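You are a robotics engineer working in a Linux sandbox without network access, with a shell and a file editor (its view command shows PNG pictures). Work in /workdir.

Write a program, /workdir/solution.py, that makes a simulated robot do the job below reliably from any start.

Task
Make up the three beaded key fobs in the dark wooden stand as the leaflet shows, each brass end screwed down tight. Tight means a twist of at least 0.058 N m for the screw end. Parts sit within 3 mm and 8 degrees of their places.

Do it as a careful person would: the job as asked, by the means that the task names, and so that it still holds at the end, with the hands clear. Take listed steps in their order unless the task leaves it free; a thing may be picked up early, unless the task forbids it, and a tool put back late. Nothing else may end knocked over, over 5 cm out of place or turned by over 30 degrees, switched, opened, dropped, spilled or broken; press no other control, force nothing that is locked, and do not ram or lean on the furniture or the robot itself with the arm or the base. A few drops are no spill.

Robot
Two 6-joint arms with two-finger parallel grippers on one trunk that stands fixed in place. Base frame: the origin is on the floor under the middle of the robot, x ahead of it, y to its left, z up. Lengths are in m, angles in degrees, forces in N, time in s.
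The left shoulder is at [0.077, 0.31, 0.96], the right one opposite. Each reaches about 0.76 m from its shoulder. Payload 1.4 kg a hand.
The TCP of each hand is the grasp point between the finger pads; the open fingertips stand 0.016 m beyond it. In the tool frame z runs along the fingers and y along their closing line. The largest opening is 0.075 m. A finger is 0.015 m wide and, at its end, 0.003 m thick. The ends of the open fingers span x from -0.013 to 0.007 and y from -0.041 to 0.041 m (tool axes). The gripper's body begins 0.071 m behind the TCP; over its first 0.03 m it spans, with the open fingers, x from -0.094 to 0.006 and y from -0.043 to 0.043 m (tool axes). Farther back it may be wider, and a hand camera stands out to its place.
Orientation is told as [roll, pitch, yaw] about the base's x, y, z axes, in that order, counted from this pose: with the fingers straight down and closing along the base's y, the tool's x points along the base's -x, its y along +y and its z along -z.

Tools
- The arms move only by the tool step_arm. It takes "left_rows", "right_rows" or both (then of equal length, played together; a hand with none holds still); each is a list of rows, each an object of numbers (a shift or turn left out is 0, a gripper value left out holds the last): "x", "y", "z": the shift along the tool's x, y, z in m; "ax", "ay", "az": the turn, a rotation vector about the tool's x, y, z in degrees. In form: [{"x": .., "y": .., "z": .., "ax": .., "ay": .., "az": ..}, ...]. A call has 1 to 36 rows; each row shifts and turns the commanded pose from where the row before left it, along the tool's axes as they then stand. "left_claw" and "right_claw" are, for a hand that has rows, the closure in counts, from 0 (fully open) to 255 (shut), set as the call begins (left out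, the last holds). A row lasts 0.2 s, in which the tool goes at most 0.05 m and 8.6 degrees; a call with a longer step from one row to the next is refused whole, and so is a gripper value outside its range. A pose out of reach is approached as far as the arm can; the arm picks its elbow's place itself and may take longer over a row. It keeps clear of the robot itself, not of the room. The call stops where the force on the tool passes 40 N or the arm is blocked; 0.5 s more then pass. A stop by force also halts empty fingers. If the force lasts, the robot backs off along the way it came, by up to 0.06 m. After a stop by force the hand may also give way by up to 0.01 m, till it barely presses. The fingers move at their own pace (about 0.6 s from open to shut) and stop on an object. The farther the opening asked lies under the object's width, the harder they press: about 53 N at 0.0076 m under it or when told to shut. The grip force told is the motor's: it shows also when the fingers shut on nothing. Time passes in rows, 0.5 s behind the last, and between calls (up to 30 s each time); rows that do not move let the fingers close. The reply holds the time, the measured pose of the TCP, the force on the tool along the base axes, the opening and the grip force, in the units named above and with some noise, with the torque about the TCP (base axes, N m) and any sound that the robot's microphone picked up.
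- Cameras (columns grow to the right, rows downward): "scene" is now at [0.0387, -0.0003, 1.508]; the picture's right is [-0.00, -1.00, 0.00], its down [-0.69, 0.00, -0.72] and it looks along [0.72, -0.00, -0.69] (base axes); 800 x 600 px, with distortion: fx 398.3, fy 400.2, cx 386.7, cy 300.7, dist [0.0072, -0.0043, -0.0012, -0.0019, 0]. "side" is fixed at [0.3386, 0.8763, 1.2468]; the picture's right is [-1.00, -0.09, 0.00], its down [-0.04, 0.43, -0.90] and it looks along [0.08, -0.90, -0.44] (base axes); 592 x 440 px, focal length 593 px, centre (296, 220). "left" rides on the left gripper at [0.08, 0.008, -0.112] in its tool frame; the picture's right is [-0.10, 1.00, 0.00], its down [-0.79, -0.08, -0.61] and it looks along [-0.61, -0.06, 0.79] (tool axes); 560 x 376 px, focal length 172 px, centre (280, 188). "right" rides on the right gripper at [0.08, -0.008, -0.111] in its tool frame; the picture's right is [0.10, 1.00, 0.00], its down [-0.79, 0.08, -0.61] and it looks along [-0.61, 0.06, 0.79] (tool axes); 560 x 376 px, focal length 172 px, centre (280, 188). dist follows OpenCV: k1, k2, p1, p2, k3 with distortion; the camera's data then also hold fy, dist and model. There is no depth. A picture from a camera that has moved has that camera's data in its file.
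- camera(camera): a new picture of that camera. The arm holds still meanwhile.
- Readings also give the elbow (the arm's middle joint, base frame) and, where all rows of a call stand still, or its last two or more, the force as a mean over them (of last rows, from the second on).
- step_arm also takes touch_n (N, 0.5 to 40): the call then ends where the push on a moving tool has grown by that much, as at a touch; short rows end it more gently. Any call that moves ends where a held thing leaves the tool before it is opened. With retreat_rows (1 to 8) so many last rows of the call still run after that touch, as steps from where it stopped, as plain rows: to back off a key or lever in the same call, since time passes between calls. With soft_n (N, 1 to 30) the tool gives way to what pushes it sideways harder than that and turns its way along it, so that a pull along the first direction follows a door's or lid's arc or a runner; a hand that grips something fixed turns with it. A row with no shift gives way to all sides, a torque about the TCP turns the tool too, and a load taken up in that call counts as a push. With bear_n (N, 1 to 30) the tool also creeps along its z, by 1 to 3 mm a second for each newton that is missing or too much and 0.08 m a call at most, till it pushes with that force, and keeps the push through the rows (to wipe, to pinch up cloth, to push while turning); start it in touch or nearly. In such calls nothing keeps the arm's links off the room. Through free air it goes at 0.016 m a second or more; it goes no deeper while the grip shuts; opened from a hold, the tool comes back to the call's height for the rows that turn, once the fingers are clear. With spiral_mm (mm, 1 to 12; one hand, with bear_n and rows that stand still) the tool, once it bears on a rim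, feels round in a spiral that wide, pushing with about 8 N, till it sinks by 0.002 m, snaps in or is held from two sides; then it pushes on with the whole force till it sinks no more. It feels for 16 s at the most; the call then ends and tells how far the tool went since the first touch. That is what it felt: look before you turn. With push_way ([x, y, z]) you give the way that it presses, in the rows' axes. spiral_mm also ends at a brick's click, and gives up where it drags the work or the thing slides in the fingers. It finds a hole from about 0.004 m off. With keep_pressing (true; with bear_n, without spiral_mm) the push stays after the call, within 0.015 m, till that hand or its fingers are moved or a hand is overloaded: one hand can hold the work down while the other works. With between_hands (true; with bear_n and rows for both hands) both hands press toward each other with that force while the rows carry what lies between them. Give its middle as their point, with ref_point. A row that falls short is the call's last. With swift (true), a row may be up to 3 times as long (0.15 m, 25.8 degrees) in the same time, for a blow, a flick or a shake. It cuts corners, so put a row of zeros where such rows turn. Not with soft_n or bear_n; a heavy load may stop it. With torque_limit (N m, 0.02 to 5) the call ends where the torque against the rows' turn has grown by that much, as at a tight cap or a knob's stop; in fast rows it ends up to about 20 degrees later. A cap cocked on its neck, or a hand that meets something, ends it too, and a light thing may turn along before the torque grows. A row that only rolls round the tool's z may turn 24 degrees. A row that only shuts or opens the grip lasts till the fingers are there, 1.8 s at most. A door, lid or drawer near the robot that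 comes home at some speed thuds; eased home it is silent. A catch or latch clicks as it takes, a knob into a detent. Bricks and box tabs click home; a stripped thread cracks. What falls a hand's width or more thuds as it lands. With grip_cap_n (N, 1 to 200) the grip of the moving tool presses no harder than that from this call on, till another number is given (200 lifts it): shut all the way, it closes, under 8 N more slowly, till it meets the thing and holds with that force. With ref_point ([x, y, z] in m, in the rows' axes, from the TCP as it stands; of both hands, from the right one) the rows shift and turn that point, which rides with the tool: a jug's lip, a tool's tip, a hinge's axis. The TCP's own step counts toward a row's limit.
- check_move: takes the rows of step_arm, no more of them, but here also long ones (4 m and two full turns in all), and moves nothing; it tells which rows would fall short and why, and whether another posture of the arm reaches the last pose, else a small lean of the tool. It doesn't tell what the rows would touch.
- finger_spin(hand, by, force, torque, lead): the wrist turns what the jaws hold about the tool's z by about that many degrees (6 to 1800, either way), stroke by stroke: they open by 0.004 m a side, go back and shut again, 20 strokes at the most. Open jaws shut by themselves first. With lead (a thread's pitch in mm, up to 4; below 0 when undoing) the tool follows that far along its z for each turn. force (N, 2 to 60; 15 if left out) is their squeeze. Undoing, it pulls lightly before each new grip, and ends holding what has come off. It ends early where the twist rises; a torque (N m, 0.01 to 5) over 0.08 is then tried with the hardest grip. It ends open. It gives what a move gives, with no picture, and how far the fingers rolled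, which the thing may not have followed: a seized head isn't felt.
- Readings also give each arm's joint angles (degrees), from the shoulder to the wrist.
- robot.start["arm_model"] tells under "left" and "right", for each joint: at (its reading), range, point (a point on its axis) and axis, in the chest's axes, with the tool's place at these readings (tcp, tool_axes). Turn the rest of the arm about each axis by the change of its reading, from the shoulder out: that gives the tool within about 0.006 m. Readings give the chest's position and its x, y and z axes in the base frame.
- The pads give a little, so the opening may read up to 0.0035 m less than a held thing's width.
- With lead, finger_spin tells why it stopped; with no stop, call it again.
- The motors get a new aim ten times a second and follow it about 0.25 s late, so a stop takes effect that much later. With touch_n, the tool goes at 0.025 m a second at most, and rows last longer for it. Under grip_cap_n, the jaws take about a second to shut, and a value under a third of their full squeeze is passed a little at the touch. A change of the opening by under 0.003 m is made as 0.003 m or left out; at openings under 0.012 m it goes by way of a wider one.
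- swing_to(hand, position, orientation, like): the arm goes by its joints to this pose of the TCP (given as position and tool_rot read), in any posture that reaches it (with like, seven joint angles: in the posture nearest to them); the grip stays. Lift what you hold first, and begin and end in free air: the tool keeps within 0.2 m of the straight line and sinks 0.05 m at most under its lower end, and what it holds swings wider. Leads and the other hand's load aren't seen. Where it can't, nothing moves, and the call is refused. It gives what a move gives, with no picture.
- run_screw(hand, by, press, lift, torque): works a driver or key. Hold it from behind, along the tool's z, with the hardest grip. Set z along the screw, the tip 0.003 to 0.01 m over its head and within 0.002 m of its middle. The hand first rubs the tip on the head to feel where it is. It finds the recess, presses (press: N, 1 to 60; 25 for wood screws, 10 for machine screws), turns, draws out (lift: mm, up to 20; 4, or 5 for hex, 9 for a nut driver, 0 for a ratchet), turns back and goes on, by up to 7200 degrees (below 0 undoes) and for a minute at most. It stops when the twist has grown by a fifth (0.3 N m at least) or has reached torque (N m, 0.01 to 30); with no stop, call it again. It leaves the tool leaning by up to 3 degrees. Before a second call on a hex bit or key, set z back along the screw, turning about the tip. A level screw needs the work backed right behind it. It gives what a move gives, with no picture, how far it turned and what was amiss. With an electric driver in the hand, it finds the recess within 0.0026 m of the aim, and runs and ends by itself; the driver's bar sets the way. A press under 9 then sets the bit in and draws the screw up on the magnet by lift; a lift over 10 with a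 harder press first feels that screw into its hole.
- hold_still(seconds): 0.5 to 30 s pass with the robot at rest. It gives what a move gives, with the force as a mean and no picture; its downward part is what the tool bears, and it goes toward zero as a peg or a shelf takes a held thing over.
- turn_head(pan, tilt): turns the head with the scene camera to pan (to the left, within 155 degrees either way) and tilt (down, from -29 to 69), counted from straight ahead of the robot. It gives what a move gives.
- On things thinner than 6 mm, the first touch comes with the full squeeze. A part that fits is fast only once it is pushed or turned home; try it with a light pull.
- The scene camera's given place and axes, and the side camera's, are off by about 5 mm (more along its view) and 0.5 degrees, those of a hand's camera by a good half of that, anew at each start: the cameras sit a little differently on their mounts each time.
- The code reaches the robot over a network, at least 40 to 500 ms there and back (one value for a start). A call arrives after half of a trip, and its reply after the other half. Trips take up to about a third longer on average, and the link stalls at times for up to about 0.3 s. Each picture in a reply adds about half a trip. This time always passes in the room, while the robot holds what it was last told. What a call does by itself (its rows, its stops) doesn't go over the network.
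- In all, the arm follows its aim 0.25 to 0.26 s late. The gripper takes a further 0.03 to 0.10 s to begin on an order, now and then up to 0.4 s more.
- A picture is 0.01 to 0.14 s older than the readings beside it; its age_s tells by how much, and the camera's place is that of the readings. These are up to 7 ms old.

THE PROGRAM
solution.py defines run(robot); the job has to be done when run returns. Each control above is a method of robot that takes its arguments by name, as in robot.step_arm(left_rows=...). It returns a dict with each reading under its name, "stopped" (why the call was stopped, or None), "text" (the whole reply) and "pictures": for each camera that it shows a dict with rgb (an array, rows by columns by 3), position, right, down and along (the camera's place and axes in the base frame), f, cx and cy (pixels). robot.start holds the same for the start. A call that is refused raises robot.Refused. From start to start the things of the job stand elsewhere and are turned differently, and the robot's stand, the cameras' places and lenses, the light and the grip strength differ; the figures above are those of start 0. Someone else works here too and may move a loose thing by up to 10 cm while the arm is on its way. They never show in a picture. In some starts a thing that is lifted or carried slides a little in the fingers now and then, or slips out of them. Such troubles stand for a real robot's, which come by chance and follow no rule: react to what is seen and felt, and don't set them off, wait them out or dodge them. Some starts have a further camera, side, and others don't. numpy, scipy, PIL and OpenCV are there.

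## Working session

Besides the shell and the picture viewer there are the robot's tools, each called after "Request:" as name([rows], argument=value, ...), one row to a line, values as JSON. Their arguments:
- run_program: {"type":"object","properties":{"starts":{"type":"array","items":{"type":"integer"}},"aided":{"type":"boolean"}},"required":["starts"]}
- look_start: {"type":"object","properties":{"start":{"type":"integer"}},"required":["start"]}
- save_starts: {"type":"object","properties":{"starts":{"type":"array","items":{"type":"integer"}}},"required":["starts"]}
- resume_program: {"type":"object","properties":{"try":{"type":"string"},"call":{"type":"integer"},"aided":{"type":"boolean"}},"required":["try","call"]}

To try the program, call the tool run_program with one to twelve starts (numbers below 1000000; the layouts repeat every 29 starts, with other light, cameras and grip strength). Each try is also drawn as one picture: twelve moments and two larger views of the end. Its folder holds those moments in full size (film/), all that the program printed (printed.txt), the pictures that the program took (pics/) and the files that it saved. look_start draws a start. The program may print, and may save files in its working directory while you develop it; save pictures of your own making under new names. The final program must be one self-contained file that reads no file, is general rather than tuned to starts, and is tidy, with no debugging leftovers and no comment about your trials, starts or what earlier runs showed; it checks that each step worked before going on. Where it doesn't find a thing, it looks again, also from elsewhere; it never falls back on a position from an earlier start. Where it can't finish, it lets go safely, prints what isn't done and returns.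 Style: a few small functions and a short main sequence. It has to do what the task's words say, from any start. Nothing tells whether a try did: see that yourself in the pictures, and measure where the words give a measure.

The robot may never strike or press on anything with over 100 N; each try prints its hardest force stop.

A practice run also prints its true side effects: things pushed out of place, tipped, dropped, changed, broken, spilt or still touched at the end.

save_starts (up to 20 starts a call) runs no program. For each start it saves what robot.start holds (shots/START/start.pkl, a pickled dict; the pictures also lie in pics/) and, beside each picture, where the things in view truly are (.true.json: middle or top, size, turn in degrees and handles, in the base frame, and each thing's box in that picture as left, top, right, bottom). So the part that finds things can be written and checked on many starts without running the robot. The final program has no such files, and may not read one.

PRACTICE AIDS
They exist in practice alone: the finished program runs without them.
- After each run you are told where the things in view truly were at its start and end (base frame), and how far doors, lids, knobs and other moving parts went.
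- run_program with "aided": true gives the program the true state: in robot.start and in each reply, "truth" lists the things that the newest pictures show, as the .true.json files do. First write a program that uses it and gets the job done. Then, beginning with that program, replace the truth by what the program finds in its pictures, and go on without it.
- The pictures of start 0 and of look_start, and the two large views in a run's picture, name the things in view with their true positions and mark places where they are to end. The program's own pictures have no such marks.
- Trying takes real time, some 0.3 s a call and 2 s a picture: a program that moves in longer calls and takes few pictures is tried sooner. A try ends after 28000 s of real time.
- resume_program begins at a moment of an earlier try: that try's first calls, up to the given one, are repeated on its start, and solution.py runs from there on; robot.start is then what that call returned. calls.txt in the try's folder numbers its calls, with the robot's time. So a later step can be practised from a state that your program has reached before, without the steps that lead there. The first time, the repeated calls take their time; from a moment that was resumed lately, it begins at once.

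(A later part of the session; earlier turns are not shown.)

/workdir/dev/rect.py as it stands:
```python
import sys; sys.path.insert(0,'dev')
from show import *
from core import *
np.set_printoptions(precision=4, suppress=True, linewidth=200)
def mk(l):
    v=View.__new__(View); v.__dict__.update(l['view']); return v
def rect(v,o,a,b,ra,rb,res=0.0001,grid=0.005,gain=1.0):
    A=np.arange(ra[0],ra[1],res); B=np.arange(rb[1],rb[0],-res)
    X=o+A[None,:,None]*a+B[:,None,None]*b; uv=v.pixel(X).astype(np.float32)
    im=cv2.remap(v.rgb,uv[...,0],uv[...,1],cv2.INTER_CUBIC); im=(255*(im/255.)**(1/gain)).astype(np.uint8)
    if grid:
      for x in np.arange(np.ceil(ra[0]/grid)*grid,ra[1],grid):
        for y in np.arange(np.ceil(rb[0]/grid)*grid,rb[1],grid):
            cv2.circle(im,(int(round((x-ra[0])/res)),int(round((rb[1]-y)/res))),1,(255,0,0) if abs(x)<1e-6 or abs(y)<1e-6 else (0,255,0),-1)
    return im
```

```bash
cd /workdir; ls; ls src dev v; wc -l src/* dev/*.py; cat src/a_geometry.py src/b_pictures.py src/c_arm.py
```

```text
dev
pics
runs
shots
solution.py
src
start0
v
dev:
base0.py
cal2.py
cal3.py
cal4.py
cal5.py
cal6.py
cal7.py
core.py
dbg.py
e1.py
e10.py
e11.py
e2.py
e3.py
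e4.py
e5.py
e6.py
e7.py
e8.py
e9.py
fitkin.py
geo.py
grid.py
grid2.py
kin.py
rect.py
replay.py
see0.py
show.py
sil.py

src:
a_geometry.py
b_pictures.py
c_arm.py

v:
G0.pkl
G11.pkl
H0.pkl
H11.pkl
a.png
a.py
b.png
b.py
cal0.pkl
cal11.pkl
data.pkl
leaf.py
   80 src/a_geometry.py
  145 src/b_pictures.py
  101 src/c_arm.py
   33 dev/base0.py
   46 dev/cal2.py
   26 dev/cal3.py
   27 dev/cal4.py
    6 dev/cal5.py
   30 dev/cal6.py
   25 dev/cal7.py
  316 dev/core.py
   44 dev/dbg.py
   25 dev/e1.py
   19 dev/e10.py
   39 dev/e11.py
   23 dev/e2.py
   10 dev/e3.py
   16 dev/e4.py
   16 dev/e5.py
   19 dev/e6.py
   17 dev/e7.py
   29 dev/e8.py
   17 dev/e9.py
   47 dev/fitkin.py
   21 dev/geo.py
  117 dev/grid.py
   71 dev/grid2.py
   89 dev/kin.py
   15 dev/rect.py
   33 dev/replay.py
   28 dev/see0.py
   19 dev/show.py
   22 dev/sil.py
 1571 total
"""Makes up three beaded key fobs: bars into the stand, beads layer by layer, brass ends screwed tight."""
import copy
import itertools

import cv2
import numpy as np
from scipy import ndimage as ndi
from scipy.spatial.transform import Rotation

EX, EY, EZ = np.eye(3)

JOINT_RANGE = np.radians([[-148, 173], [-88, 118], [2, 175], [-88, 88], [2, 178], [-118, 118]])
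JOINT_PLAY = np.radians([0.11, 0, 0, 0, 0.04, 0.04])
# Spread of an arm's errors: base turn and shift, camera shift and turn, joint offsets, gains and play.
ERROR_SPREAD = np.r_[[0.02] * 3, [0.02] * 3, [0.003] * 3, [0.006] * 3, [0.03] * 6, [0.006] * 6, [0.5] * 6]
FINGERTIP = np.array([0.005, 0, 0.014])

MAT_Z = 0.741
MAT_PITCH = np.array([0.02593, 0.02533])
STAND_TOP = 0.766
STAND_DOT = np.array([-0.018, 0.110])


class Trouble(Exception):
    """A step did not work out."""


# ---------------------------------------------------------------- geometry

def turn(vector):
    return cv2.Rodrigues(np.asarray(vector, float))[0]


def turn_of(matrix):
    return Rotation.from_matrix(matrix).as_rotvec()


def tool_axes(roll, pitch, yaw):
    return Rotation.from_euler('xyz', [roll, pitch, yaw], degrees=True).as_matrix() * [-1, 1, -1]


def aim(heading, tilt):
    """Tool axes with the fingers leaning out by tilt toward heading and closing level."""
    return turn(EZ * np.radians(heading)) @ turn(-EY * np.radians(tilt)) * [-1, 1, -1]


def shoulder(side):
    return np.array([0.06, 0.3 * side, 0.96])


def forward(side, q):
    """TCP, tool axes, and a point on and the axis of each joint."""
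    points = np.array([[0, 0, 0], [.02, 0, 0], [.02, 0, .264], [-.04, 0, .509], [-.04, 0, .583], [-.04, 0, .583]])
    axes = np.array([-side * EZ, EY, EY, EY, -side * EX, EY])
    rot, shift = np.eye(3), shoulder(side)
    for j in range(6):
        step = turn(axes[j] * q[j])
        point, points[j], axes[j] = points[j].copy(), rot @ points[j] + shift, rot @ axes[j]
        shift, rot = shift + rot @ (point - step @ point), rot @ step
    return rot @ [0.004, -side * 0.1663, 0.583] + shift, rot @ np.array([EX, side * EZ, -side * EY]).T, points, axes


def inverse(side, p, rot):
    """Joint angles for a tool pose, or None out of reach."""
    wrist = p - 0.1663 * rot[:, 2] - 0.044 * rot[:, 0] - shoulder(side)
    azimuth = np.arctan2(wrist[1], wrist[0])
    m = turn(-EZ * azimuth) @ rot @ np.array([EX, side * EZ, -side * EY])
    pitch = np.arctan2(-side * m[0, 1], -side * m[2, 1]) % (2 * np.pi)
    x, z = np.hypot(*wrist[:2]) - 0.02 - 0.074 * np.sin(pitch), wrist[2] - 0.074 * np.cos(pitch)
    upper, lower, crank = 0.264, np.hypot(0.06, 0.245), np.arctan2(0.06, 0.245)
    cosine = (x * x + z * z - upper ** 2 - lower ** 2) / (2 * upper * lower)
    if abs(cosine) > 1:
        return None
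    bend = np.arccos(cosine)
    lift = np.arctan2(x, z) - np.arctan2(lower * np.sin(bend), upper + lower * np.cos(bend))
    q = np.array([-side * azimuth, lift, bend + crank, pitch - lift - bend - crank,
                  np.arccos(np.clip(m[1, 1], -1, 1)), np.arctan2(-side * m[1, 0], side * m[1, 2])])
    return q if np.all((q > JOINT_RANGE[:, 0]) & (q < JOINT_RANGE[:, 1])) else None


# ---------------------------------------------------------------- pictures

class View:
    """A picture with its camera's pose."""

    def __init__(self, picture):
        self.rgb, self.at = picture['rgb'], np.array(picture['position'])
        u, _, v = np.linalg.svd(np.array([picture['right'], picture['down'], picture['along']]).T)
        self.rot = u @ v
        self.focal = np.array([picture['f'], picture.get('fy', picture['f'])])
        self.centre = np.array([picture['cx'], picture['cy']]) - 0.5
        self.lens = np.array(picture.get('dist', np.zeros(5)))
        self.image = cv2.GaussianBlur(self.rgb.astype(np.float32), (0, 0), 0.5)

    def pixel(self, points):
        d = (np.asarray(points) - self.at) @ self.rot
        x, y = np.moveaxis(d[..., :2] / np.maximum(d[..., 2:], 1e-4), -1, 0)
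        if self.lens.any():
            k1, k2, p1, p2, k3 = self.lens
            r = np.minimum(x * x + y * y, 2.0)
            gain = 1 + k1 * r + k2 * r * r + k3 * r ** 3
            x, y = x * gain + 2 * p1 * x * y + p2 * (r + 2 * x * x), y * gain + p1 * (r + 2 * y * y) + 2 * p2 * x * y
        return np.stack([x, y], -1) * self.focal + self.centre

    def rays(self, uv):
        xy = (np.asarray(uv) - self.centre) / self.focal
        return np.concatenate([xy, np.ones_like(xy[..., :1])], -1)

    def sample(self, uv):
        """Colours at a table of pixel places; black outside the picture."""
        return cv2.remap(self.image, uv.astype(np.float32), None, cv2.INTER_CUBIC).clip(0)

    def from_above(self, z, centre, half, step):
        """The picture's logarithm laid onto a level plane, and the place of each of its pixels."""
        ticks = [c + np.arange(-round(h / step), round(h / step) + 1) * step for c, h in zip(centre, half)]
        points = np.stack(np.broadcast_arrays(ticks[0][:, None], ticks[1], z), -1)
        return np.log(self.sample(self.pixel(points)) + 8), points


def mat_lines(view):
    """Rays to points on the mat's grid lines, the coordinate that each line fixes, and weights."""
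    grey, soft = cv2.GaussianBlur(view.image.mean(2), (0, 0), 0.5), cv2.GaussianBlur(view.image, (0, 0), 2.0)
    level, log = soft.mean(2) + 8, np.log(soft + 8)
    edge = np.abs(cv2.Sobel(log, -1, 1, 0)).max(2) + np.abs(cv2.Sobel(log, -1, 0, 1)).max(2)
    v, u = np.mgrid[:grey.shape[0], :grey.shape[1]].astype(np.float32)
    rays = view.rays(np.stack([u, v], -1)).astype(np.float32)
    near = -rays @ view.rot[2] > (view.at[2] - MAT_Z) / 0.45 * np.linalg.norm(rays, axis=2)
    plain, warm = near & (ndi.maximum_filter(edge, 3) < 0.28) & (level > 35), log[..., 0] - log[..., 2]
    plain[:3] = plain[-3:] = plain[:, :3] = plain[:, -3:] = False
    plain &= warm < np.percentile(np.r_[warm[plain], 0], 10) + 0.14
    fine = (grey - cv2.GaussianBlur(grey, (0, 0), 2.0)) / level * plain
    found = []
    for axis in (0, 1):
        along = (view.rot[1 - axis, :2] - rays[..., :2] * view.rot[1 - axis, 2]).astype(np.float32)
        tx, ty = cv2.split(along / (np.linalg.norm(along, axis=2, keepdims=True) + 1e-9))
        ridge = sum(cv2.remap(fine, u + k * tx, v + k * ty, cv2.INTER_LINEAR) for k in np.linspace(-9, 9, 13).tolist()) / 13
        low, high = (cv2.remap(ridge, u - k * ty, v + k * tx, cv2.INTER_CUBIC) for k in (-1, 1))
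        floor = max(0.003, -np.percentile(np.r_[ridge[plain], 0], 10))
        top = plain & (ridge > floor) & (ridge > low) & (ridge > high)
        shift = 0.5 * (high - low)[top] / (2 * ridge - low - high)[top]
        found.append(np.c_[view.rays(np.c_[u[top] - shift * ty[top], v[top] + shift * tx[top]]),
                           np.full(top.sum(), axis), np.minimum(ridge[top] / floor - 0.7, 2.0) / 2])
    found = np.vstack(found)
    return found[:, :3], found[:, 3].astype(int), found[:, 4]


def line_direction(rays, weights, axis):
    """The way that one family of grid lines runs, searched round the base axis."""
    rays = rays / np.linalg.norm(rays, axis=1)[:, None]

    def sharpness(tip):
        angle = np.arctan2(rays[:, axis] - tip[0] * rays[:, 1 - axis], tip[1] * rays[:, 1 - axis] - rays[:, 2])
        return (np.diff(np.convolve(np.bincount(((angle + 3.2) * bins).astype(int), weights, 3), [1, 2, 1])) ** 2).sum()

    best = np.zeros(2)
    for step, count, bins in ((0.75, 12, 215), (0.2, 4, 345)):
        steps = np.radians(np.arange(-count, count + 1) * step)
        best = max(best + np.stack(np.meshgrid(steps, steps), -1).reshape(-1, 2), key=sharpness)
    way = np.ones(3)
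    way[axis], way[2] = best
    return way / np.linalg.norm(way)


def seek_mat(view, origin):
    """A copy of a view whose pose is degrees and centimetres off, set onto the nearest fit of the grid."""
    view = copy.copy(view)
    rays, axis, weights = mat_lines(view)
    along_y, along_x = (line_direction(rays[axis == a] @ view.rot.T, weights[axis == a], a) for a in (0, 1))
    u, _, v = np.linalg.svd(np.array([along_x, along_y, np.cross(along_x, along_y)]))
    view.rot = u @ v @ view.rot
    rays, axis, weights = mat_lines(view)
    rays = rays @ view.rot.T
    heights = view.at[2] - MAT_Z + np.arange(-0.025, 0.025, 0.0004)
    waves = np.array([np.exp(2j * np.pi / MAT_PITCH[a] * np.outer(heights, rays[axis == a, a] / -rays[axis == a, 2]))
                      @ weights[axis == a] for a in (0, 1)])
    best = np.abs(waves).sum(0).argmax()
    xy = origin - np.angle(waves[:, best]) / (2 * np.pi) * MAT_PITCH
    view.at = np.r_[xy + np.round((view.at[:2] - xy) / MAT_PITCH) * MAT_PITCH, MAT_Z + heights[best]]
    return view


def fit_mat(view, origin):
    """A copy of a view with its pose fitted to the grid, that pose's covariance and the share of points that fit."""
    view = copy.copy(view)
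    rays, axis, weights = mat_lines(view)
    across, rows, moved = np.eye(3)[axis], np.arange(len(axis)), np.zeros(6)
    prior = np.diag(np.r_[[0.02] * 3, [0.004] * 3] ** -2) * 5
    for width in (3, 3, 2, 2, 1.5, 1.2, 1, 1):
        way, height = rays @ view.rot.T, view.at[2] - MAT_Z
        hit = view.at[axis] - way[rows, axis] * height / np.minimum(way[:, 2], -1e-3)
        line = origin[axis] + np.round((hit - origin[axis]) / MAT_PITCH[axis]) * MAT_PITCH[axis]
        normal = across * height + np.outer(line - view.at[axis], EZ)
        scale = view.focal[0] / (np.linalg.norm((normal @ view.rot)[:, :2], axis=1) + 1e-9)
        miss = (normal * way).sum(1) * scale
        slope = np.c_[np.cross(way, normal), -across[:, :2] * way[:, 2:], way[rows, axis]] * scale[:, None]
        usable = weights * (-0.025 * way[:, 2] * scale > 6)
        trust = usable / (1 + (miss / width) ** 2) ** 2
        info = slope.T @ (slope * trust[:, None]) + prior
        step = -np.linalg.solve(info, slope.T @ (trust * miss) + prior @ moved)
        view.rot, view.at, moved = turn(step[:3]) @ view.rot, view.at + step[3:], moved + step
    view.spread, view.share = 5 * np.linalg.inv(info), trust.sum() / (usable.sum() + 60)
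    return view


def find_stand(view, centre, half):
    """The middle of the dark stand, by its wood and its white dot; None if it does not show."""
    log, points = view.from_above(STAND_TOP, centre, np.add(half, (0.04, 0.13)), 0.001)
    red = log[..., 0] - log[..., 1]
    wood, white = cv2.blur(np.clip((red - 0.15) / 0.15, 0, 1), (250, 64)), log.mean(2) - red
    dot = cv2.GaussianBlur(white, (0, 0), 3) - cv2.GaussianBlur(white, (0, 0), 8)
    score = (wood ** 2 * np.roll(dot, -np.round(STAND_DOT * 1000).astype(int), (0, 1)))[40:-40, 130:-130]
    return points[40:-40, 130:-130, :2].reshape(-1, 2)[score.argmax()] if score.max() > 0.3 else None


def find_fingertips(views, near):
    """The pixels of the fingers' ends, which stay dark while the background changes."""
    grey, tips = np.percentile([view.image.mean(2) for view in views], 80, axis=0).astype(np.float32), []
    for uv in near:
        patch = cv2.resize(cv2.getRectSubPix(grey, (31, 31), uv.tolist()), None, fx=8, fy=8, interpolation=cv2.INTER_CUBIC)
        labels, _ = ndi.label(patch < np.percentile(patch, [3, 60]).mean())
        rows, columns = np.nonzero(labels == np.bincount(labels[-1], minlength=2)[1:].argmax() + 1)
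        tips.append(uv + (np.array([columns[rows < rows.min() + 16].mean(), rows.min()]) + 0.5) / 8 - 15.5)
    return np.array(tips)


# ---------------------------------------------------------------- arms

class Arm:
    """One arm, with the difference between its readings and its true pose learnt from the mat's grid."""

    def __init__(self, bench, name):
        self.bench, self.robot, self.name, self.side = bench, bench.robot, name, 1 if name == 'left' else -1
        self.errors, self.doubt, self.sights = np.zeros(len(ERROR_SPREAD)), np.diag(ERROR_SPREAD ** 2), []
        self.play, self.q, self.drift, self.tcp_shift = np.zeros(6), None, None, np.zeros(3)
        start = self.robot.start
        view, rot = View(start['pictures'][name]), tool_axes(*start[name + '_tool_rot'])
        self.mount = rot.T @ (view.at - start[name + '_position']), rot.T @ view.rot
        self.read(start)

    def read(self, reply):
        self.reply = reply
        self.gap, self.force = reply[self.name + '_finger_gap'], np.array(reply[self.name + '_force'])
        self.set_told(np.array(reply[self.name + '_position']), tool_axes(*reply[self.name + '_tool_rot']))

    def set_told(self, p, rot):
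        q = inverse(self.side, p, rot)
        if q is None:
            q = np.radians(np.delete(self.reply[self.name + '_joint angles'], 2))
        self.play = self.play if self.q is None else self.play_at(q)
        self.q, self.told = q, (p, rot)
        self.p, self.rot = self.true_pose(q, self.play)

    def play_at(self, q):
        return np.clip(self.play + self.q - q, -JOINT_PLAY, JOINT_PLAY)

    def model(self, q, play):
        """Tool pose, camera pose, and how the camera pose changes with the errors."""
        e, base = self.errors, shoulder(self.side)
        terms = np.hstack([np.eye(6), np.diag(q - np.radians([0, 40, 80, 30, 90, 0])), np.diag(play)])
        p, rot, points, axes = forward(self.side, q + play + terms @ e[12:])
        at, look = p + rot @ (self.mount[0] + e[6:9]), rot @ self.mount[1] @ turn(e[9:12])
        slope = np.block([[np.eye(3), np.zeros((3, 6)), look, axes.T @ terms],
                          [np.cross(np.eye(3), at - base).T, np.eye(3), rot, np.zeros((3, 3)),
                           np.cross(axes, at - points).T @ terms]])
        lean, foot = turn(e[:3]), base + e[3:6]
        return lean @ (p + rot @ self.tcp_shift - base) + foot, lean @ rot, lean @ (at - base) + foot, lean @ look, slope

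    def true_pose(self, q, play):
        p, rot = self.model(q, play)[:2]
        if self.drift is not None:
            place, spin, shift = self.drift
            fade = np.exp(-(np.linalg.norm(p - place) / 0.06) ** 2)
            p, rot = p + fade * shift, turn(fade * spin) @ rot
        return p, rot

    def refit(self):
        info, pull = np.diag(ERROR_SPREAD ** -2), -self.errors / ERROR_SPREAD ** 2
        for q, play, rot, at, weight in self.sights[:10] + self.sights[10:][-50:]:
            _, _, model_at, model_rot, slope = self.model(q, play)
            miss = np.r_[turn_of(rot @ model_rot.T), at - model_at]
            trust = 1 / (1 + miss @ weight @ miss / 40) if len(self.sights) > 8 else 1
            info, pull = info + trust * slope.T @ weight @ slope, pull + trust * slope.T @ weight @ miss
        self.doubt = np.linalg.inv(info)
        self.errors = self.errors + self.doubt @ pull

    def learn(self, view, fit):
        """Takes a pose from the grid into the model, unless it is unlikely, and corrects the view by it."""
        noise, slope = np.diag(np.r_[[0.0012] * 3, [0.0004] * 3] ** 2), self.model(self.q, self.play)[4]
        miss = np.r_[turn_of(fit.rot @ view.rot.T), fit.at - view.at]
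        odds = miss @ np.linalg.solve(slope @ self.doubt @ slope.T + fit.spread + 2 * noise, miss)
        self.last_fit = fit.share, odds, np.r_[np.degrees(miss[:3]), miss[3:] * 1000]  # DEBUG
        if fit.share < (0.4 if len(self.sights) > 4 else 0.6) or odds > 40:
            return False
        self.sights.append((self.q, self.play, fit.rot, fit.at, np.linalg.inv(fit.spread + noise)))
        for _ in range(1 if len(self.sights) > 8 else 4):
            self.refit()
        p, _, at, rot, _ = self.model(self.q, self.play)
        fix = noise @ np.linalg.solve(fit.spread + noise, np.r_[turn_of(fit.rot @ rot.T), fit.at - at])
        self.drift = p, fix[:3], fix[3:] + np.cross(fix[:3], p - at)
        view.at, view.rot = at + fix[3:], turn(fix[:3]) @ rot
        return True

    def look(self):
        """A picture of the hand's camera, with its true pose."""
        reply = self.robot.camera(camera=self.name)
        view = View(reply['pictures'][self.name])
        rot = view.rot @ self.mount[1].T
        self.set_told(view.at - rot @ self.mount[0], rot)
        view.at, view.rot = self.model(self.q, self.play)[2:4]
        self.drift, fit = None, fit_mat(view, self.bench.origin)
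        if len(self.sights) < 6:
            fit = max(fit, fit_mat(seek_mat(view, self.bench.origin), self.bench.origin), key=lambda f: f.share)
        if self.sights or self.bench.anchor(fit):
            self.learn(view, fit)
        self.p, self.rot = view.tool = self.true_pose(self.q, self.play)
        record(self, view, reply)  # DEBUG
        return view

    def measure_fingers(self, views):
        """Puts the TCP where the open fingers show in the pictures."""
        view, (p, rot) = views[-1], views[-1].tool
        rays = view.rays(find_fingertips(views, view.pixel(p + (FINGERTIP + np.outer([1, -1], EY) * 0.0385) @ rot.T)))
        rays = rays @ view.rot.T @ rot
        rays = rays / rays[:, 2:]
        middle = rot.T @ (view.at - p) + rays.mean(0) * 0.0775 / np.linalg.norm(rays[0] - rays[1])
        return middle  # DEBUG
```

```bash
cd /workdir; cat dev/core.py dev/dbg.py dev/replay.py dev/sil.py dev/show.py
```

```text
import cv2
import numpy as np
from scipy import ndimage as ndi
from scipy.spatial.transform import Rotation

EX, EY, EZ = np.eye(3)
MAT_Z = 0.741
MAT_PITCH = np.array([0.02593, 0.02533])
JOINT_RANGE = np.radians([[-148, 173], [-88, 118], [2, 175], [-88, 88], [2, 178], [-118, 118]])
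PLAY = np.radians([0.11, 0, 0, 0, 0.04, 0.04])
PRIOR = np.r_[[0.02] * 3, [0.015] * 3, [0.003] * 3, [0.006] * 3, [0.03] * 6, [0.006] * 6, [0.5] * 6]


def turn(vector):
    return cv2.Rodrigues(np.asarray(vector, float))[0]


def turn_of(matrix):
    return Rotation.from_matrix(matrix).as_rotvec()


def tool_axes(roll, pitch, yaw):
    return Rotation.from_euler('xyz', [roll, pitch, yaw], degrees=True).as_matrix() * [-1, 1, -1]


def aim(heading, tilt):
    """Tool axes with the fingers leaning out by tilt toward heading and closing level."""
    return tool_axes(0, -tilt, heading)


def shoulder(side):
    return np.array([0.06, 0.3 * side, 0.96])


def forward(side, q):
    """TCP, tool axes, and a point on and the axis of each joint."""
    points = np.array([[0, 0, 0], [.02, 0, 0], [.02, 0, .264], [-.04, 0, .509], [-.04, 0, .583], [-.04, 0, .583]])
    axes = np.array([-side * EZ, EY, EY, EY, -side * EX, EY])
    rot, shift = np.eye(3), shoulder(side)
    for j in range(6):
        step = turn(axes[j] * q[j])
        point, points[j], axes[j] = points[j].copy(), rot @ points[j] + shift, rot @ axes[j]
        shift, rot = shift + rot @ (point - step @ point), rot @ step
    return rot @ [0.004, -side * 0.1663, 0.583] + shift, rot @ np.array([EX, side * EZ, -side * EY]).T, points, axes


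def inverse(side, p, rot):
    """Joint angles for a tool pose, or None out of reach."""
    wrist = p - 0.1663 * rot[:, 2] - 0.044 * rot[:, 0] - shoulder(side)
    azimuth = np.arctan2(wrist[1], wrist[0])
    m = turn(-EZ * azimuth) @ rot @ np.array([EX, side * EZ, -side * EY])
    pitch = np.arctan2(-side * m[0, 1], -side * m[2, 1]) % (2 * np.pi)
    x, z = np.hypot(*wrist[:2]) - 0.02 - 0.074 * np.sin(pitch), wrist[2] - 0.074 * np.cos(pitch)
    upper, lower, crank = 0.264, np.hypot(0.06, 0.245), np.arctan2(0.06, 0.245)
    cosine = (x * x + z * z - upper ** 2 - lower ** 2) / (2 * upper * lower)
    if abs(cosine) > 1:
        return None
    bend = np.arccos(cosine)
    lift = np.arctan2(x, z) - np.arctan2(lower * np.sin(bend), upper + lower * np.cos(bend))
    q = np.array([-side * azimuth, lift, bend + crank, pitch - lift - bend - crank,
                  np.arccos(np.clip(m[1, 1], -1, 1)), np.arctan2(-side * m[1, 0], side * m[1, 2])])
    return q if np.all((q > JOINT_RANGE[:, 0]) & (q < JOINT_RANGE[:, 1])) else None


class View:
    """A picture with its camera's pose."""

    def __init__(self, picture):
        self.rgb, self.at = picture['rgb'], np.array(picture['position'])
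        u, _, v = np.linalg.svd(np.array([picture['right'], picture['down'], picture['along']]).T)
        self.rot = u @ v
        self.focal = np.array([picture['f'], picture.get('fy', picture['f'])])
        self.centre = np.array([picture['cx'], picture['cy']]) - 0.5
        self.lens = np.array(picture.get('dist', np.zeros(5)))

    def pixel(self, points):
        d = (np.asarray(points) - self.at) @ self.rot
        x, y = np.moveaxis(d[..., :2] / np.maximum(d[..., 2:], 1e-4), -1, 0)
        if self.lens.any():
            k1, k2, p1, p2, k3 = self.lens
            r = np.minimum(x * x + y * y, 2.0)
            gain = 1 + k1 * r + k2 * r * r + k3 * r ** 3
            x, y = x * gain + 2 * p1 * x * y + p2 * (r + 2 * x * x), y * gain + p1 * (r + 2 * y * y) + 2 * p2 * x * y
        return np.stack([x, y], -1) * self.focal + self.centre

    def rays(self, uv):
        xy = (np.asarray(uv) - self.centre) / self.focal
        return np.concatenate([xy, np.ones_like(xy[..., :1])], -1)


def mat_lines(view):
    """Rays to points on the mat's grid lines, the coordinate that each line fixes, and weights."""
    image = cv2.GaussianBlur(view.rgb.astype(np.float32), (0, 0), 0.7)
    grey, soft = image.mean(2), cv2.GaussianBlur(image, (0, 0), 2.0)
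    level, log = soft.mean(2) + 8, np.log(soft + 8)
    edge = np.abs(cv2.Sobel(log, -1, 1, 0)).max(2) + np.abs(cv2.Sobel(log, -1, 0, 1)).max(2)
    v, u = np.mgrid[:grey.shape[0], :grey.shape[1]].astype(np.float32)
    rays = view.rays(np.stack([u, v], -1)).astype(np.float32)
    near = -rays @ view.rot[2] > (view.at[2] - MAT_Z) / 0.45 * np.linalg.norm(rays, axis=2)
    plain = near & (ndi.maximum_filter(edge, 3) < 0.28) & (soft[..., 0] - soft[..., 2] < 0.28 * level) & (level > 35)
    plain[:3] = plain[-3:] = plain[:, :3] = plain[:, -3:] = False
    fine = (grey - cv2.GaussianBlur(grey, (0, 0), 2.0)) / level * plain
    found = []
    for axis in (0, 1):
        along = (view.rot[1 - axis, :2] - rays[..., :2] * view.rot[1 - axis, 2]).astype(np.float32)
        tx, ty = cv2.split(along / (np.linalg.norm(along, axis=2, keepdims=True) + 1e-9))
        ridge = sum(cv2.remap(fine, u + k * tx, v + k * ty, cv2.INTER_LINEAR) for k in np.linspace(-9, 9, 13).tolist()) / 13
        low, high = (cv2.remap(ridge, u - k * ty, v + k * tx, cv2.INTER_CUBIC) for k in (-1, 1))
        floor = max(0.003, -np.percentile(ridge[plain], 10)) if plain.any() else 1.0
        top = plain & (ridge > floor) & (ridge > low) & (ridge > high)
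        shift = 0.5 * (high - low)[top] / (2 * ridge - low - high)[top]
        found.append(np.c_[view.rays(np.c_[u[top] - shift * ty[top], v[top] + shift * tx[top]]),
                           np.full(top.sum(), axis), np.minimum(ridge[top] / floor - 0.7, 2.0) / 2])
    found = np.vstack(found)
    return found[:, :3], found[:, 3].astype(int), found[:, 4]


def line_direction(rays, weights, axis):
    """The way that one family of grid lines runs, searched round the base axis."""
    rays = rays / np.linalg.norm(rays, axis=1)[:, None]

    def sharpness(tip):
        angle = np.arctan2(rays[:, axis] - tip[0] * rays[:, 1 - axis], tip[1] * rays[:, 1 - axis] - rays[:, 2])
        return (np.diff(np.convolve(np.bincount(((angle + 3.2) * bins).astype(int), weights, 3), [1, 2, 1])) ** 2).sum()

    best = np.zeros(2)
    for step, count, bins in ((0.75, 12, 215), (0.2, 4, 345)):
        steps = np.radians(np.arange(-count, count + 1) * step)
        best = max(best + np.stack(np.meshgrid(steps, steps), -1).reshape(-1, 2), key=sharpness)
    way = np.ones(3)
    way[axis], way[2] = best
    return way / np.linalg.norm(way)


def seek_mat(view, origin):
    """Sets a view whose pose is degrees and centimetres off onto the nearest fit of the grid."""
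    rays, axis, weights = mat_lines(view)
    along_y, along_x = (line_direction(rays[axis == a] @ view.rot.T, weights[axis == a], a) for a in (0, 1))
    u, _, v = np.linalg.svd(np.array([along_x, along_y, np.cross(along_x, along_y)]))
    view.rot = u @ v @ view.rot
    rays, axis, weights = mat_lines(view)
    rays = rays @ view.rot.T
    heights = view.at[2] - MAT_Z + np.arange(-0.025, 0.025, 0.0004)
    waves = np.array([np.exp(2j * np.pi / MAT_PITCH[a] * np.outer(heights, rays[axis == a, a] / -rays[axis == a, 2]))
                      @ weights[axis == a] for a in (0, 1)])
    best = np.abs(waves).sum(0).argmax()
    xy = origin - np.angle(waves[:, best]) / (2 * np.pi) * MAT_PITCH
    view.at = np.r_[xy + np.round((view.at[:2] - xy) / MAT_PITCH) * MAT_PITCH, MAT_Z + heights[best]]


def fit_mat(view, origin):
    """Camera pose from the grid: axes, place, covariance, and the share of line points that fit."""
    rays, axis, weights = mat_lines(view)
    rot, at, moved = view.rot, view.at, np.zeros(6)
    across, rows = np.eye(3)[axis], np.arange(len(axis))
    prior = np.diag(np.r_[[0.02] * 3, [0.004] * 3] ** -2) * 5
    for width in (3, 3, 2, 2, 1.5, 1.2, 1, 1):
        way, height = rays @ rot.T, at[2] - MAT_Z
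        hit = at[axis] - way[rows, axis] * height / np.minimum(way[:, 2], -1e-3)
        line = origin[axis] + np.round((hit - origin[axis]) / MAT_PITCH[axis]) * MAT_PITCH[axis]
        normal = across * height + np.outer(line - at[axis], EZ)
        scale = view.focal[0] / (np.linalg.norm((normal @ rot)[:, :2], axis=1) + 1e-9)
        miss = (normal * way).sum(1) * scale
        slope = np.c_[np.cross(way, normal), -across[:, :2] * way[:, 2:], way[rows, axis]] * scale[:, None]
        usable = weights * (-0.025 * way[:, 2] * scale > 6)
        trust = usable / (1 + (miss / width) ** 2) ** 2
        info = slope.T @ (slope * trust[:, None]) + prior
        step = -np.linalg.solve(info, slope.T @ (trust * miss) + prior @ moved)
        rot, at, moved = turn(step[:3]) @ rot, at + step[3:], moved + step
    return rot, at, 5 * np.linalg.inv(info), trust.sum() / (usable.sum() + 60)


class Arm:
    """One arm, with the difference between its readings and its true pose learnt from the mat's grid."""

    def __init__(self, robot, name):
        self.robot, self.name, self.side = robot, name, 1 if name == 'left' else -1
        self.errors, self.sights, self.drift = np.zeros(len(PRIOR)), [], None
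        self.play, self.q, self.origin = np.zeros(6), None, None
        view, rot = View(robot.start['pictures'][name]), tool_axes(*robot.start[name + '_tool_rot'])
        self.mount = rot.T @ (view.at - robot.start[name + '_position']), rot.T @ view.rot
        self.read(robot.start)

    def read(self, reply):
        self.reply = reply
        self.gap, self.force = reply[self.name + '_finger_gap'], np.array(reply[self.name + '_force'])
        self.set_told(np.array(reply[self.name + '_position']), tool_axes(*reply[self.name + '_tool_rot']))

    def set_told(self, p, rot):
        q = inverse(self.side, p, rot)
        if q is None:
            q = np.radians(np.delete(self.reply[self.name + '_joint angles'], 2))
        self.pass_through(q)
        self.told = p, rot
        self.p, self.rot = self.true_pose(q, self.play)

    def pass_through(self, q):
        if self.q is not None:
            self.play = np.clip(self.play + self.q - q, -PLAY, PLAY)
        self.q = q

    def joint_terms(self, q, play):
        return np.hstack([np.eye(6), np.diag(q - np.radians([0, 40, 80, 30, 90, 0])), np.diag(play)])

    def model(self, q, play):
        """Tool pose, camera pose, and how the camera pose changes with the errors."""
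        e, terms, base = self.errors, self.joint_terms(q, play), shoulder(self.side)
        p, rot, points, axes = forward(self.side, q + play + terms @ e[12:])
        at, look = p + rot @ (self.mount[0] + e[6:9]), rot @ self.mount[1] @ turn(e[9:12])
        slope = np.block([[np.eye(3), np.zeros((3, 6)), look, axes.T @ terms],
                          [np.cross(np.eye(3), at - base).T, np.eye(3), rot, np.zeros((3, 3)), np.cross(axes, at - points).T @ terms]])
        lean = turn(e[:3])
        return lean @ (p - base) + base + e[3:6], lean @ rot, lean @ (at - base) + base + e[3:6], lean @ look, slope

    def true_pose(self, q, play):
        p, rot = self.model(q, play)[:2]
        if self.drift is not None:
            place, spin, shift = self.drift
            fade = np.exp(-(np.linalg.norm(p - place) / 0.06) ** 2)
            p, rot = p + fade * shift, turn(fade * spin) @ rot
        return p, rot

    def refit(self, rounds):
        for _ in range(rounds):
            info, pull = np.diag(PRIOR ** -2.0), -self.errors / PRIOR ** 2
            for q, play, rot, at, weight in self.sights[:12] + self.sights[12:][-60:]:
                _, _, seen_at, seen_rot, slope = self.model(q, play)
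                miss = np.r_[turn_of(rot @ seen_rot.T), at - seen_at]
                trust = 1 / (1 + miss @ weight @ miss / 40) if len(self.sights) > 4 else 1
                info, pull = info + trust * slope.T @ weight @ slope, pull + trust * slope.T @ weight @ miss
            self.errors = self.errors + np.linalg.solve(info, pull)

    def look(self, seek=False):
        """A picture of the hand's camera, with its true pose."""
        reply = self.robot.camera(camera=self.name)
        view = View(reply['pictures'][self.name])
        rot = view.rot @ self.mount[1].T
        self.set_told(view.at - rot @ self.mount[0], rot)
        view.at, view.rot = self.model(self.q, self.play)[2:4]
        if seek:
            seek_mat(view, self.origin)
        rot, at, spread, view.share = fit_mat(view, self.origin)
        self.drift = None
        view.miss = np.r_[np.degrees(turn_of(rot @ view.rot.T)), (at - view.at) * 1000]
        if view.share > 0.45:
            noise = np.diag(np.r_[[0.0012] * 3, [0.0004] * 3] ** 2)
            self.sights.append((self.q, self.play, rot, at, np.linalg.inv(spread + noise)))
            self.refit(4 if seek else 1)
            p, _, view.at, view.rot, _ = self.model(self.q, self.play)
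            fix = noise @ np.linalg.solve(spread + noise, np.r_[turn_of(rot @ view.rot.T), at - view.at])
            self.drift = p, fix[:3], fix[3:] + np.cross(fix[:3], p - view.at)
            view.at, view.rot = view.at + fix[3:], turn(fix[:3]) @ view.rot
        self.p, self.rot = self.true_pose(self.q, self.play)
        view.tool = self.p, self.rot
        record(self, view, reply)
        return view

    def joints_for(self, p, rot):
        """The readings at which the tool truly has this pose, or None out of reach."""
        base, lean = shoulder(self.side), turn(self.errors[:3])
        q = inverse(self.side, lean.T @ (p - base - self.errors[3:6]) + base, lean.T @ rot)
        if q is None:
            return None
        q = q - self.errors[12:18]
        for _ in range(3):
            got_p, got_rot = self.true_pose(q, np.clip(self.play + self.q - q, -PLAY, PLAY))
            tcp, _, points, axes = forward(self.side, q)
            slope = np.vstack([axes.T, np.cross(axes, tcp - points).T])
            q = q + np.linalg.solve(slope.T @ slope + 1e-6 * np.eye(6), slope.T @ np.r_[turn_of(rot @ got_rot.T), p - got_p])
        return q if np.all((q > JOINT_RANGE[:, 0]) & (q < JOINT_RANGE[:, 1])) else None

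    def send(self, path, claw=None, still=0, **options):
        """Goes through a list of joint readings, one row each."""
        rows, (p, rot) = [], self.told
        for q in path:
            next_p, next_rot = forward(self.side, q)[:2]
            step = np.r_[rot.T @ (next_p - p), np.degrees(turn_of(rot.T @ next_rot))]
            rows.append(dict(zip(('x', 'y', 'z', 'ax', 'ay', 'az'), step.tolist())))
            p, rot = next_p, next_rot
        rows += [{'x': 0.0}] * still
        if claw is not None:
            options[self.name + '_claw'] = int(claw)
        for first in range(0, len(rows), 36):
            reply = self.robot.step_arm(**{self.name + '_rows': rows[first:first + 36]}, **options)
            self.read(reply)
            if reply['stopped']:
                break
        return reply

    def line(self, p, rot=None, step=0.03):
        rot = self.rot if rot is None else rot
        spin = turn_of(rot @ self.rot.T)
        count = int(max(np.linalg.norm(p - self.p) / step, np.linalg.norm(spin) / 0.11)) + 1
        return [self.joints_for(self.p + (p - self.p) * s, turn(spin * s) @ self.rot) for s in np.arange(1, count + 1) / count]

    def move(self, p, rot=None, step=0.03, still=1, **options):
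        path = self.line(np.asarray(p, float), rot, step)
        assert all(q is not None for q in path), ('out of reach', self.name, p)
        return self.send(path, still=still, **options)

    def swing(self, p, rot, **options):
        goal = self.joints_for(np.asarray(p, float), rot)
        assert goal is not None, ('out of reach', self.name, p)
        count = int(max(np.linalg.norm(p - self.p) / 0.025, np.abs(goal - self.q).max() / 0.08)) + 1
        return self.send([self.q + (goal - self.q) * s for s in np.arange(1, count + 1) / count], still=2, **options)

    def settle(self, p, rot, across=0.0006, up=0.0015, tries=6):
        for _ in range(tries):
            miss = np.asarray(p) - self.p
            if np.hypot(*miss[:2]) < across and abs(miss[2]) < up and np.linalg.norm(turn_of(rot @ self.rot.T)) < 0.02:
                return True
            self.move(p, rot)
        return False

    def bearing(self, p):
        return np.degrees(np.arctan2(p[1] - 0.3 * self.side, p[0] - 0.06))


import pickle
np.set_printoptions(precision=4, suppress=True, linewidth=200)
TAG = ['']
def record(arm, view, reply):
    with open('log.pkl', 'ab') as f:
        pickle.dump(dict(name=arm.name, tag=TAG[0], view=dict(view.__dict__), q=arm.q, play=arm.play, gap=arm.gap, errors=arm.errors, truth=reply.get('truth'), t=arm.reply['time_s'], raw=reply['pictures'][arm.name]), f)
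    view.truth = reply.get('truth')
    note('look', arm.name, TAG[0], 'share %.2f' % view.share, view.miss.round(2))
def note(*a):
    with open('notes.txt', 'a') as f: print(*a, file=f)
def state(a, what=''):
    r = a.reply
    extra = [l for l in r['text'].split('\n') if not l.startswith(('left_', 'right_', 'time_s', 'chest', 'head')) and 'joints allow' not in l]
    note(what, a.name, 't', r['time_s'], 'p', a.p.round(4), 'f', a.force, 'tq', r[a.name + '_torque'], 'gap', a.gap, 'grip', r[a.name + '_finger_force'], r['stopped'] or '', *extra)
def things(v, name=''):
    return [(t['centre'], t['yaw'], t['tilt']) for t in (v.truth or []) if t['name'].startswith(name)]
def calibrate(a):
    for i, (x, y, z, h, t) in enumerate([(.45, .14, .93, 0, 15), (.47, .12, .91, 15, 25), (.52, .16, .92, -20, 35), (.58, .1, .92, 0, 45), (.45, .0, .91, -20, 20), (.52, -.03, .92, 15, 40), (.5, .22, .89, 20, 25), (.42, .1, .88, -10, 10)]):
        p = np.array([x, y * a.side, z]); a.swing(p, aim(a.bearing(p) + h * a.side, t)); TAG[0] = 'cal'; a.look(seek=i < 4)
    note(a.name, 'errors', a.errors.round(4))
def park(a): a.swing(np.array([0.22, 0.3 * a.side, 0.95]), aim(0, 0))
def store(name, *arms):
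    pickle.dump({a.name: {k: v for k, v in a.__dict__.items() if k not in ('robot', 'reply')} for a in arms}, open(name + '.pkl', 'wb'))
    note('STORED', name, 't', arms[0].robot.hold_still(seconds=0.5)['time_s'])
def restore(robot, path):
    out = []
    for name, d in pickle.load(open(path, 'rb')).items():
        a = Arm.__new__(Arm); a.__dict__.update(d); a.robot = robot; a.read(robot.start); out.append(a)
    return out
def see(a, tag, name=''):
    TAG[0] = tag; v = a.look(); note('   truth', things(v, name)) if name else None; return v
def creep(a, xy, rot, z_end, step=0.0012, steer_until=-1, lag=0.008):
    pushed, start, track = 0.0, a.p[2], []
    while a.p[2] > z_end and pushed - (start - a.p[2]) < lag:
        goal = np.r_[a.p[:2] + (0.8 * (xy - a.p[:2]) if a.p[2] > steer_until else 0), a.p[2] - step]
        a.move(goal, rot, still=0); pushed += step
        track.append(np.r_[(a.p[:2] - xy) * 1000, (a.p[2] - z_end) * 1000, a.force[2]])
    note(np.array(track).T.round(1))
    return a.p[2] <= z_end
def tcp_for(point, rot, above=0.0045):
    ahead = rot[:, 2] * [1, 1, 0] - rot[:, 0] * [1, 1, 0]; ahead /= np.linalg.norm(ahead)
    return np.asarray(point) - above * EZ - 0.001 * ahead - rot @ [0.005, 0, 0.014]
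import sys,pickle,time; sys.path.insert(0,'dev')
from show import load, sheet
for f in ('a_geometry','b_pictures','c_arm'): exec(open(f'src/{f}.py').read())
np.set_printoptions(precision=4, suppress=True, linewidth=200)
def record(*a): pass
class Fake:
    def __init__(s,i): s.start=pickle.load(open(f'shots/{i}/start.pkl','rb'))
    def camera(s,camera): return {'pictures':{camera:s.next}}
class B:
    def anchor(self, fit):
        seen = find_stand(fit, self.stand, (0.05, 0.05)) if fit.share > 0.6 else None
        if seen is None: return False
        shift = self.stand - seen
        if any(arm.sights for arm in self.arms): shift = np.round(shift / MAT_PITCH) * MAT_PITCH
        else: self.origin = self.origin + shift
        fit.at = fit.at + np.r_[shift, 0]
        return True
if __name__=='__main__':
  out={}
  for s in (2,3,4,5,6,7,8,9,10,12):
    b=B(); b.robot=Fake(s); b.origin=np.zeros(2); r=pickle.load(open(f'runs/017_start{s}/scene.pkl','rb')); sc=View(r['pictures']['scene'])
    b.stand=find_stand(sc,(0.58,-0.05),(0.15,0.2)); b.arms=[Arm(b,'left'),Arm(b,'right')]; L=load(f'runs/017_start{s}/log.pkl'); vs=[]
    for a in b.arms[::-1]:
        line=''; views=[]
        for l in L:
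            if l['name']!=a.name: continue
            b.robot.next=l['raw']; n=len(a.sights); a.last_fit=(0,0,0); v=a.look(); v.tag=l['tag']; v.name=a.name; v.gap=l['gap']; views.append(v)
            line+=' %s%.2f/%d'%('' if len(a.sights)>n else '*',a.last_fit[0],a.last_fit[1])
            if len(views)==8: m=a.measure_fingers(views)
        print(s,a.name[0],(m*1000).round(1),line); vs+=views
    for v in vs+[sc]: del v.image
    out[s]=dict(stand=b.stand,scene=sc.__dict__,truth=r['truth'],views=[v.__dict__ for v in vs])
  pickle.dump(out,open('v/data.pkl','wb'))
exec(open('dev/rect.py').read())
from scipy.optimize import minimize
def sample(image, uv):
    flat=np.asarray(uv,np.float32).reshape(-1,2); pad=np.zeros((-(-len(flat)//1024)*1024,2),np.float32); pad[:len(flat)]=flat
    out=cv2.remap(image,pad.reshape(-1,1024,2),None,cv2.INTER_CUBIC,borderMode=cv2.BORDER_REPLICATE)
    return out.reshape((-1,)+image.shape[2:])[:len(flat)].reshape(np.shape(uv)[:-1]+image.shape[2:])
def profile(r,h,top,bot):
    a=np.linspace(0,np.pi/2,5)
    return np.r_[np.c_[r-bot+bot*np.sin(a),bot-bot*np.cos(a)],np.c_[r-top+top*np.cos(a),h-top+top*np.sin(a)]]
def outline(v,foot,prof,n=48):
    a=np.linspace(0,2*np.pi,48,endpoint=False)
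    P=np.stack(np.broadcast_arrays(prof[:,:1]*np.cos(a),prof[:,:1]*np.sin(a),prof[:,1:]),-1).reshape(-1,3)+foot
    uv=v.pixel(P); hull=uv[cv2.convexHull(uv.astype(np.float32),returnPoints=False)[:,0]]; hull=np.r_[hull,hull[:1]]
    s=np.r_[0,np.cumsum(np.linalg.norm(np.diff(hull,axis=0),axis=1))]; t=np.linspace(0,s[-1],n,endpoint=False)
    c=np.c_[np.interp(t,s,hull[:,0]),np.interp(t,s,hull[:,1])]; d=np.roll(c,-1,0)-np.roll(c,1,0); nrm=np.c_[d[:,1],-d[:,0]]/np.linalg.norm(d,axis=1)[:,None]
    return c,nrm
def score(v,foot,prof):
    if not hasattr(v,'img'): v.img=cv2.GaussianBlur(v.rgb.astype(np.float32),(0,0),0.5)
    c,n=outline(v,foot,prof); d=np.linalg.norm(sample(v.img,c+0.8*n)-sample(v.img,c-0.8*n),axis=1)
    return np.sqrt(d).mean()
def visible(v,foot,far=0.26):
    uv=v.pixel(foot); return np.linalg.norm(foot-v.at)<far and 25<uv[0]<535 and 25<uv[1]<160 and (foot-v.at)@v.rot[:,2]>0.05
import sys,pickle,cv2,numpy as np
def load(path):
    out=[]
    with open(path,'rb') as f:
        while True:
            try: out.append(pickle.load(f))
            except EOFError: return out
def sheet(ims,cols,path='v/a.png'):
    ims=list(ims)
    while len(ims)%cols: ims.append(np.zeros_like(ims[0]))
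    cv2.imwrite(path,np.vstack([np.hstack(ims[i:i+cols]) for i in range(0,len(ims),cols)])[...,::-1])
def crop(l,w=70,h=55,k=4,c=None,label=''):
    c=(280,165) if c is None else c
    im=cv2.getRectSubPix(l['view']['rgb'],(2*w,2*h),(float(round(c[0]))+.5,float(round(c[1]))+.5))[::-1,::-1]
    im=cv2.resize(im,None,fx=k,fy=k,interpolation=cv2.INTER_CUBIC)
    cv2.putText(im,label+' '+l['name'][0]+' '+l['tag'],(3,14),0,0.5,(255,255,0),1); return im
if __name__=='__main__':
    L=load(sys.argv[1]+'/log.pkl'); idx=eval(sys.argv[2]); w,h,k,cols=eval(sys.argv[3]) if len(sys.argv)>3 else (70,55,3,4)
    sheet([crop(L[i],w,h,k,label=str(i%len(L))) for i in idx if i<len(L)],cols)
```

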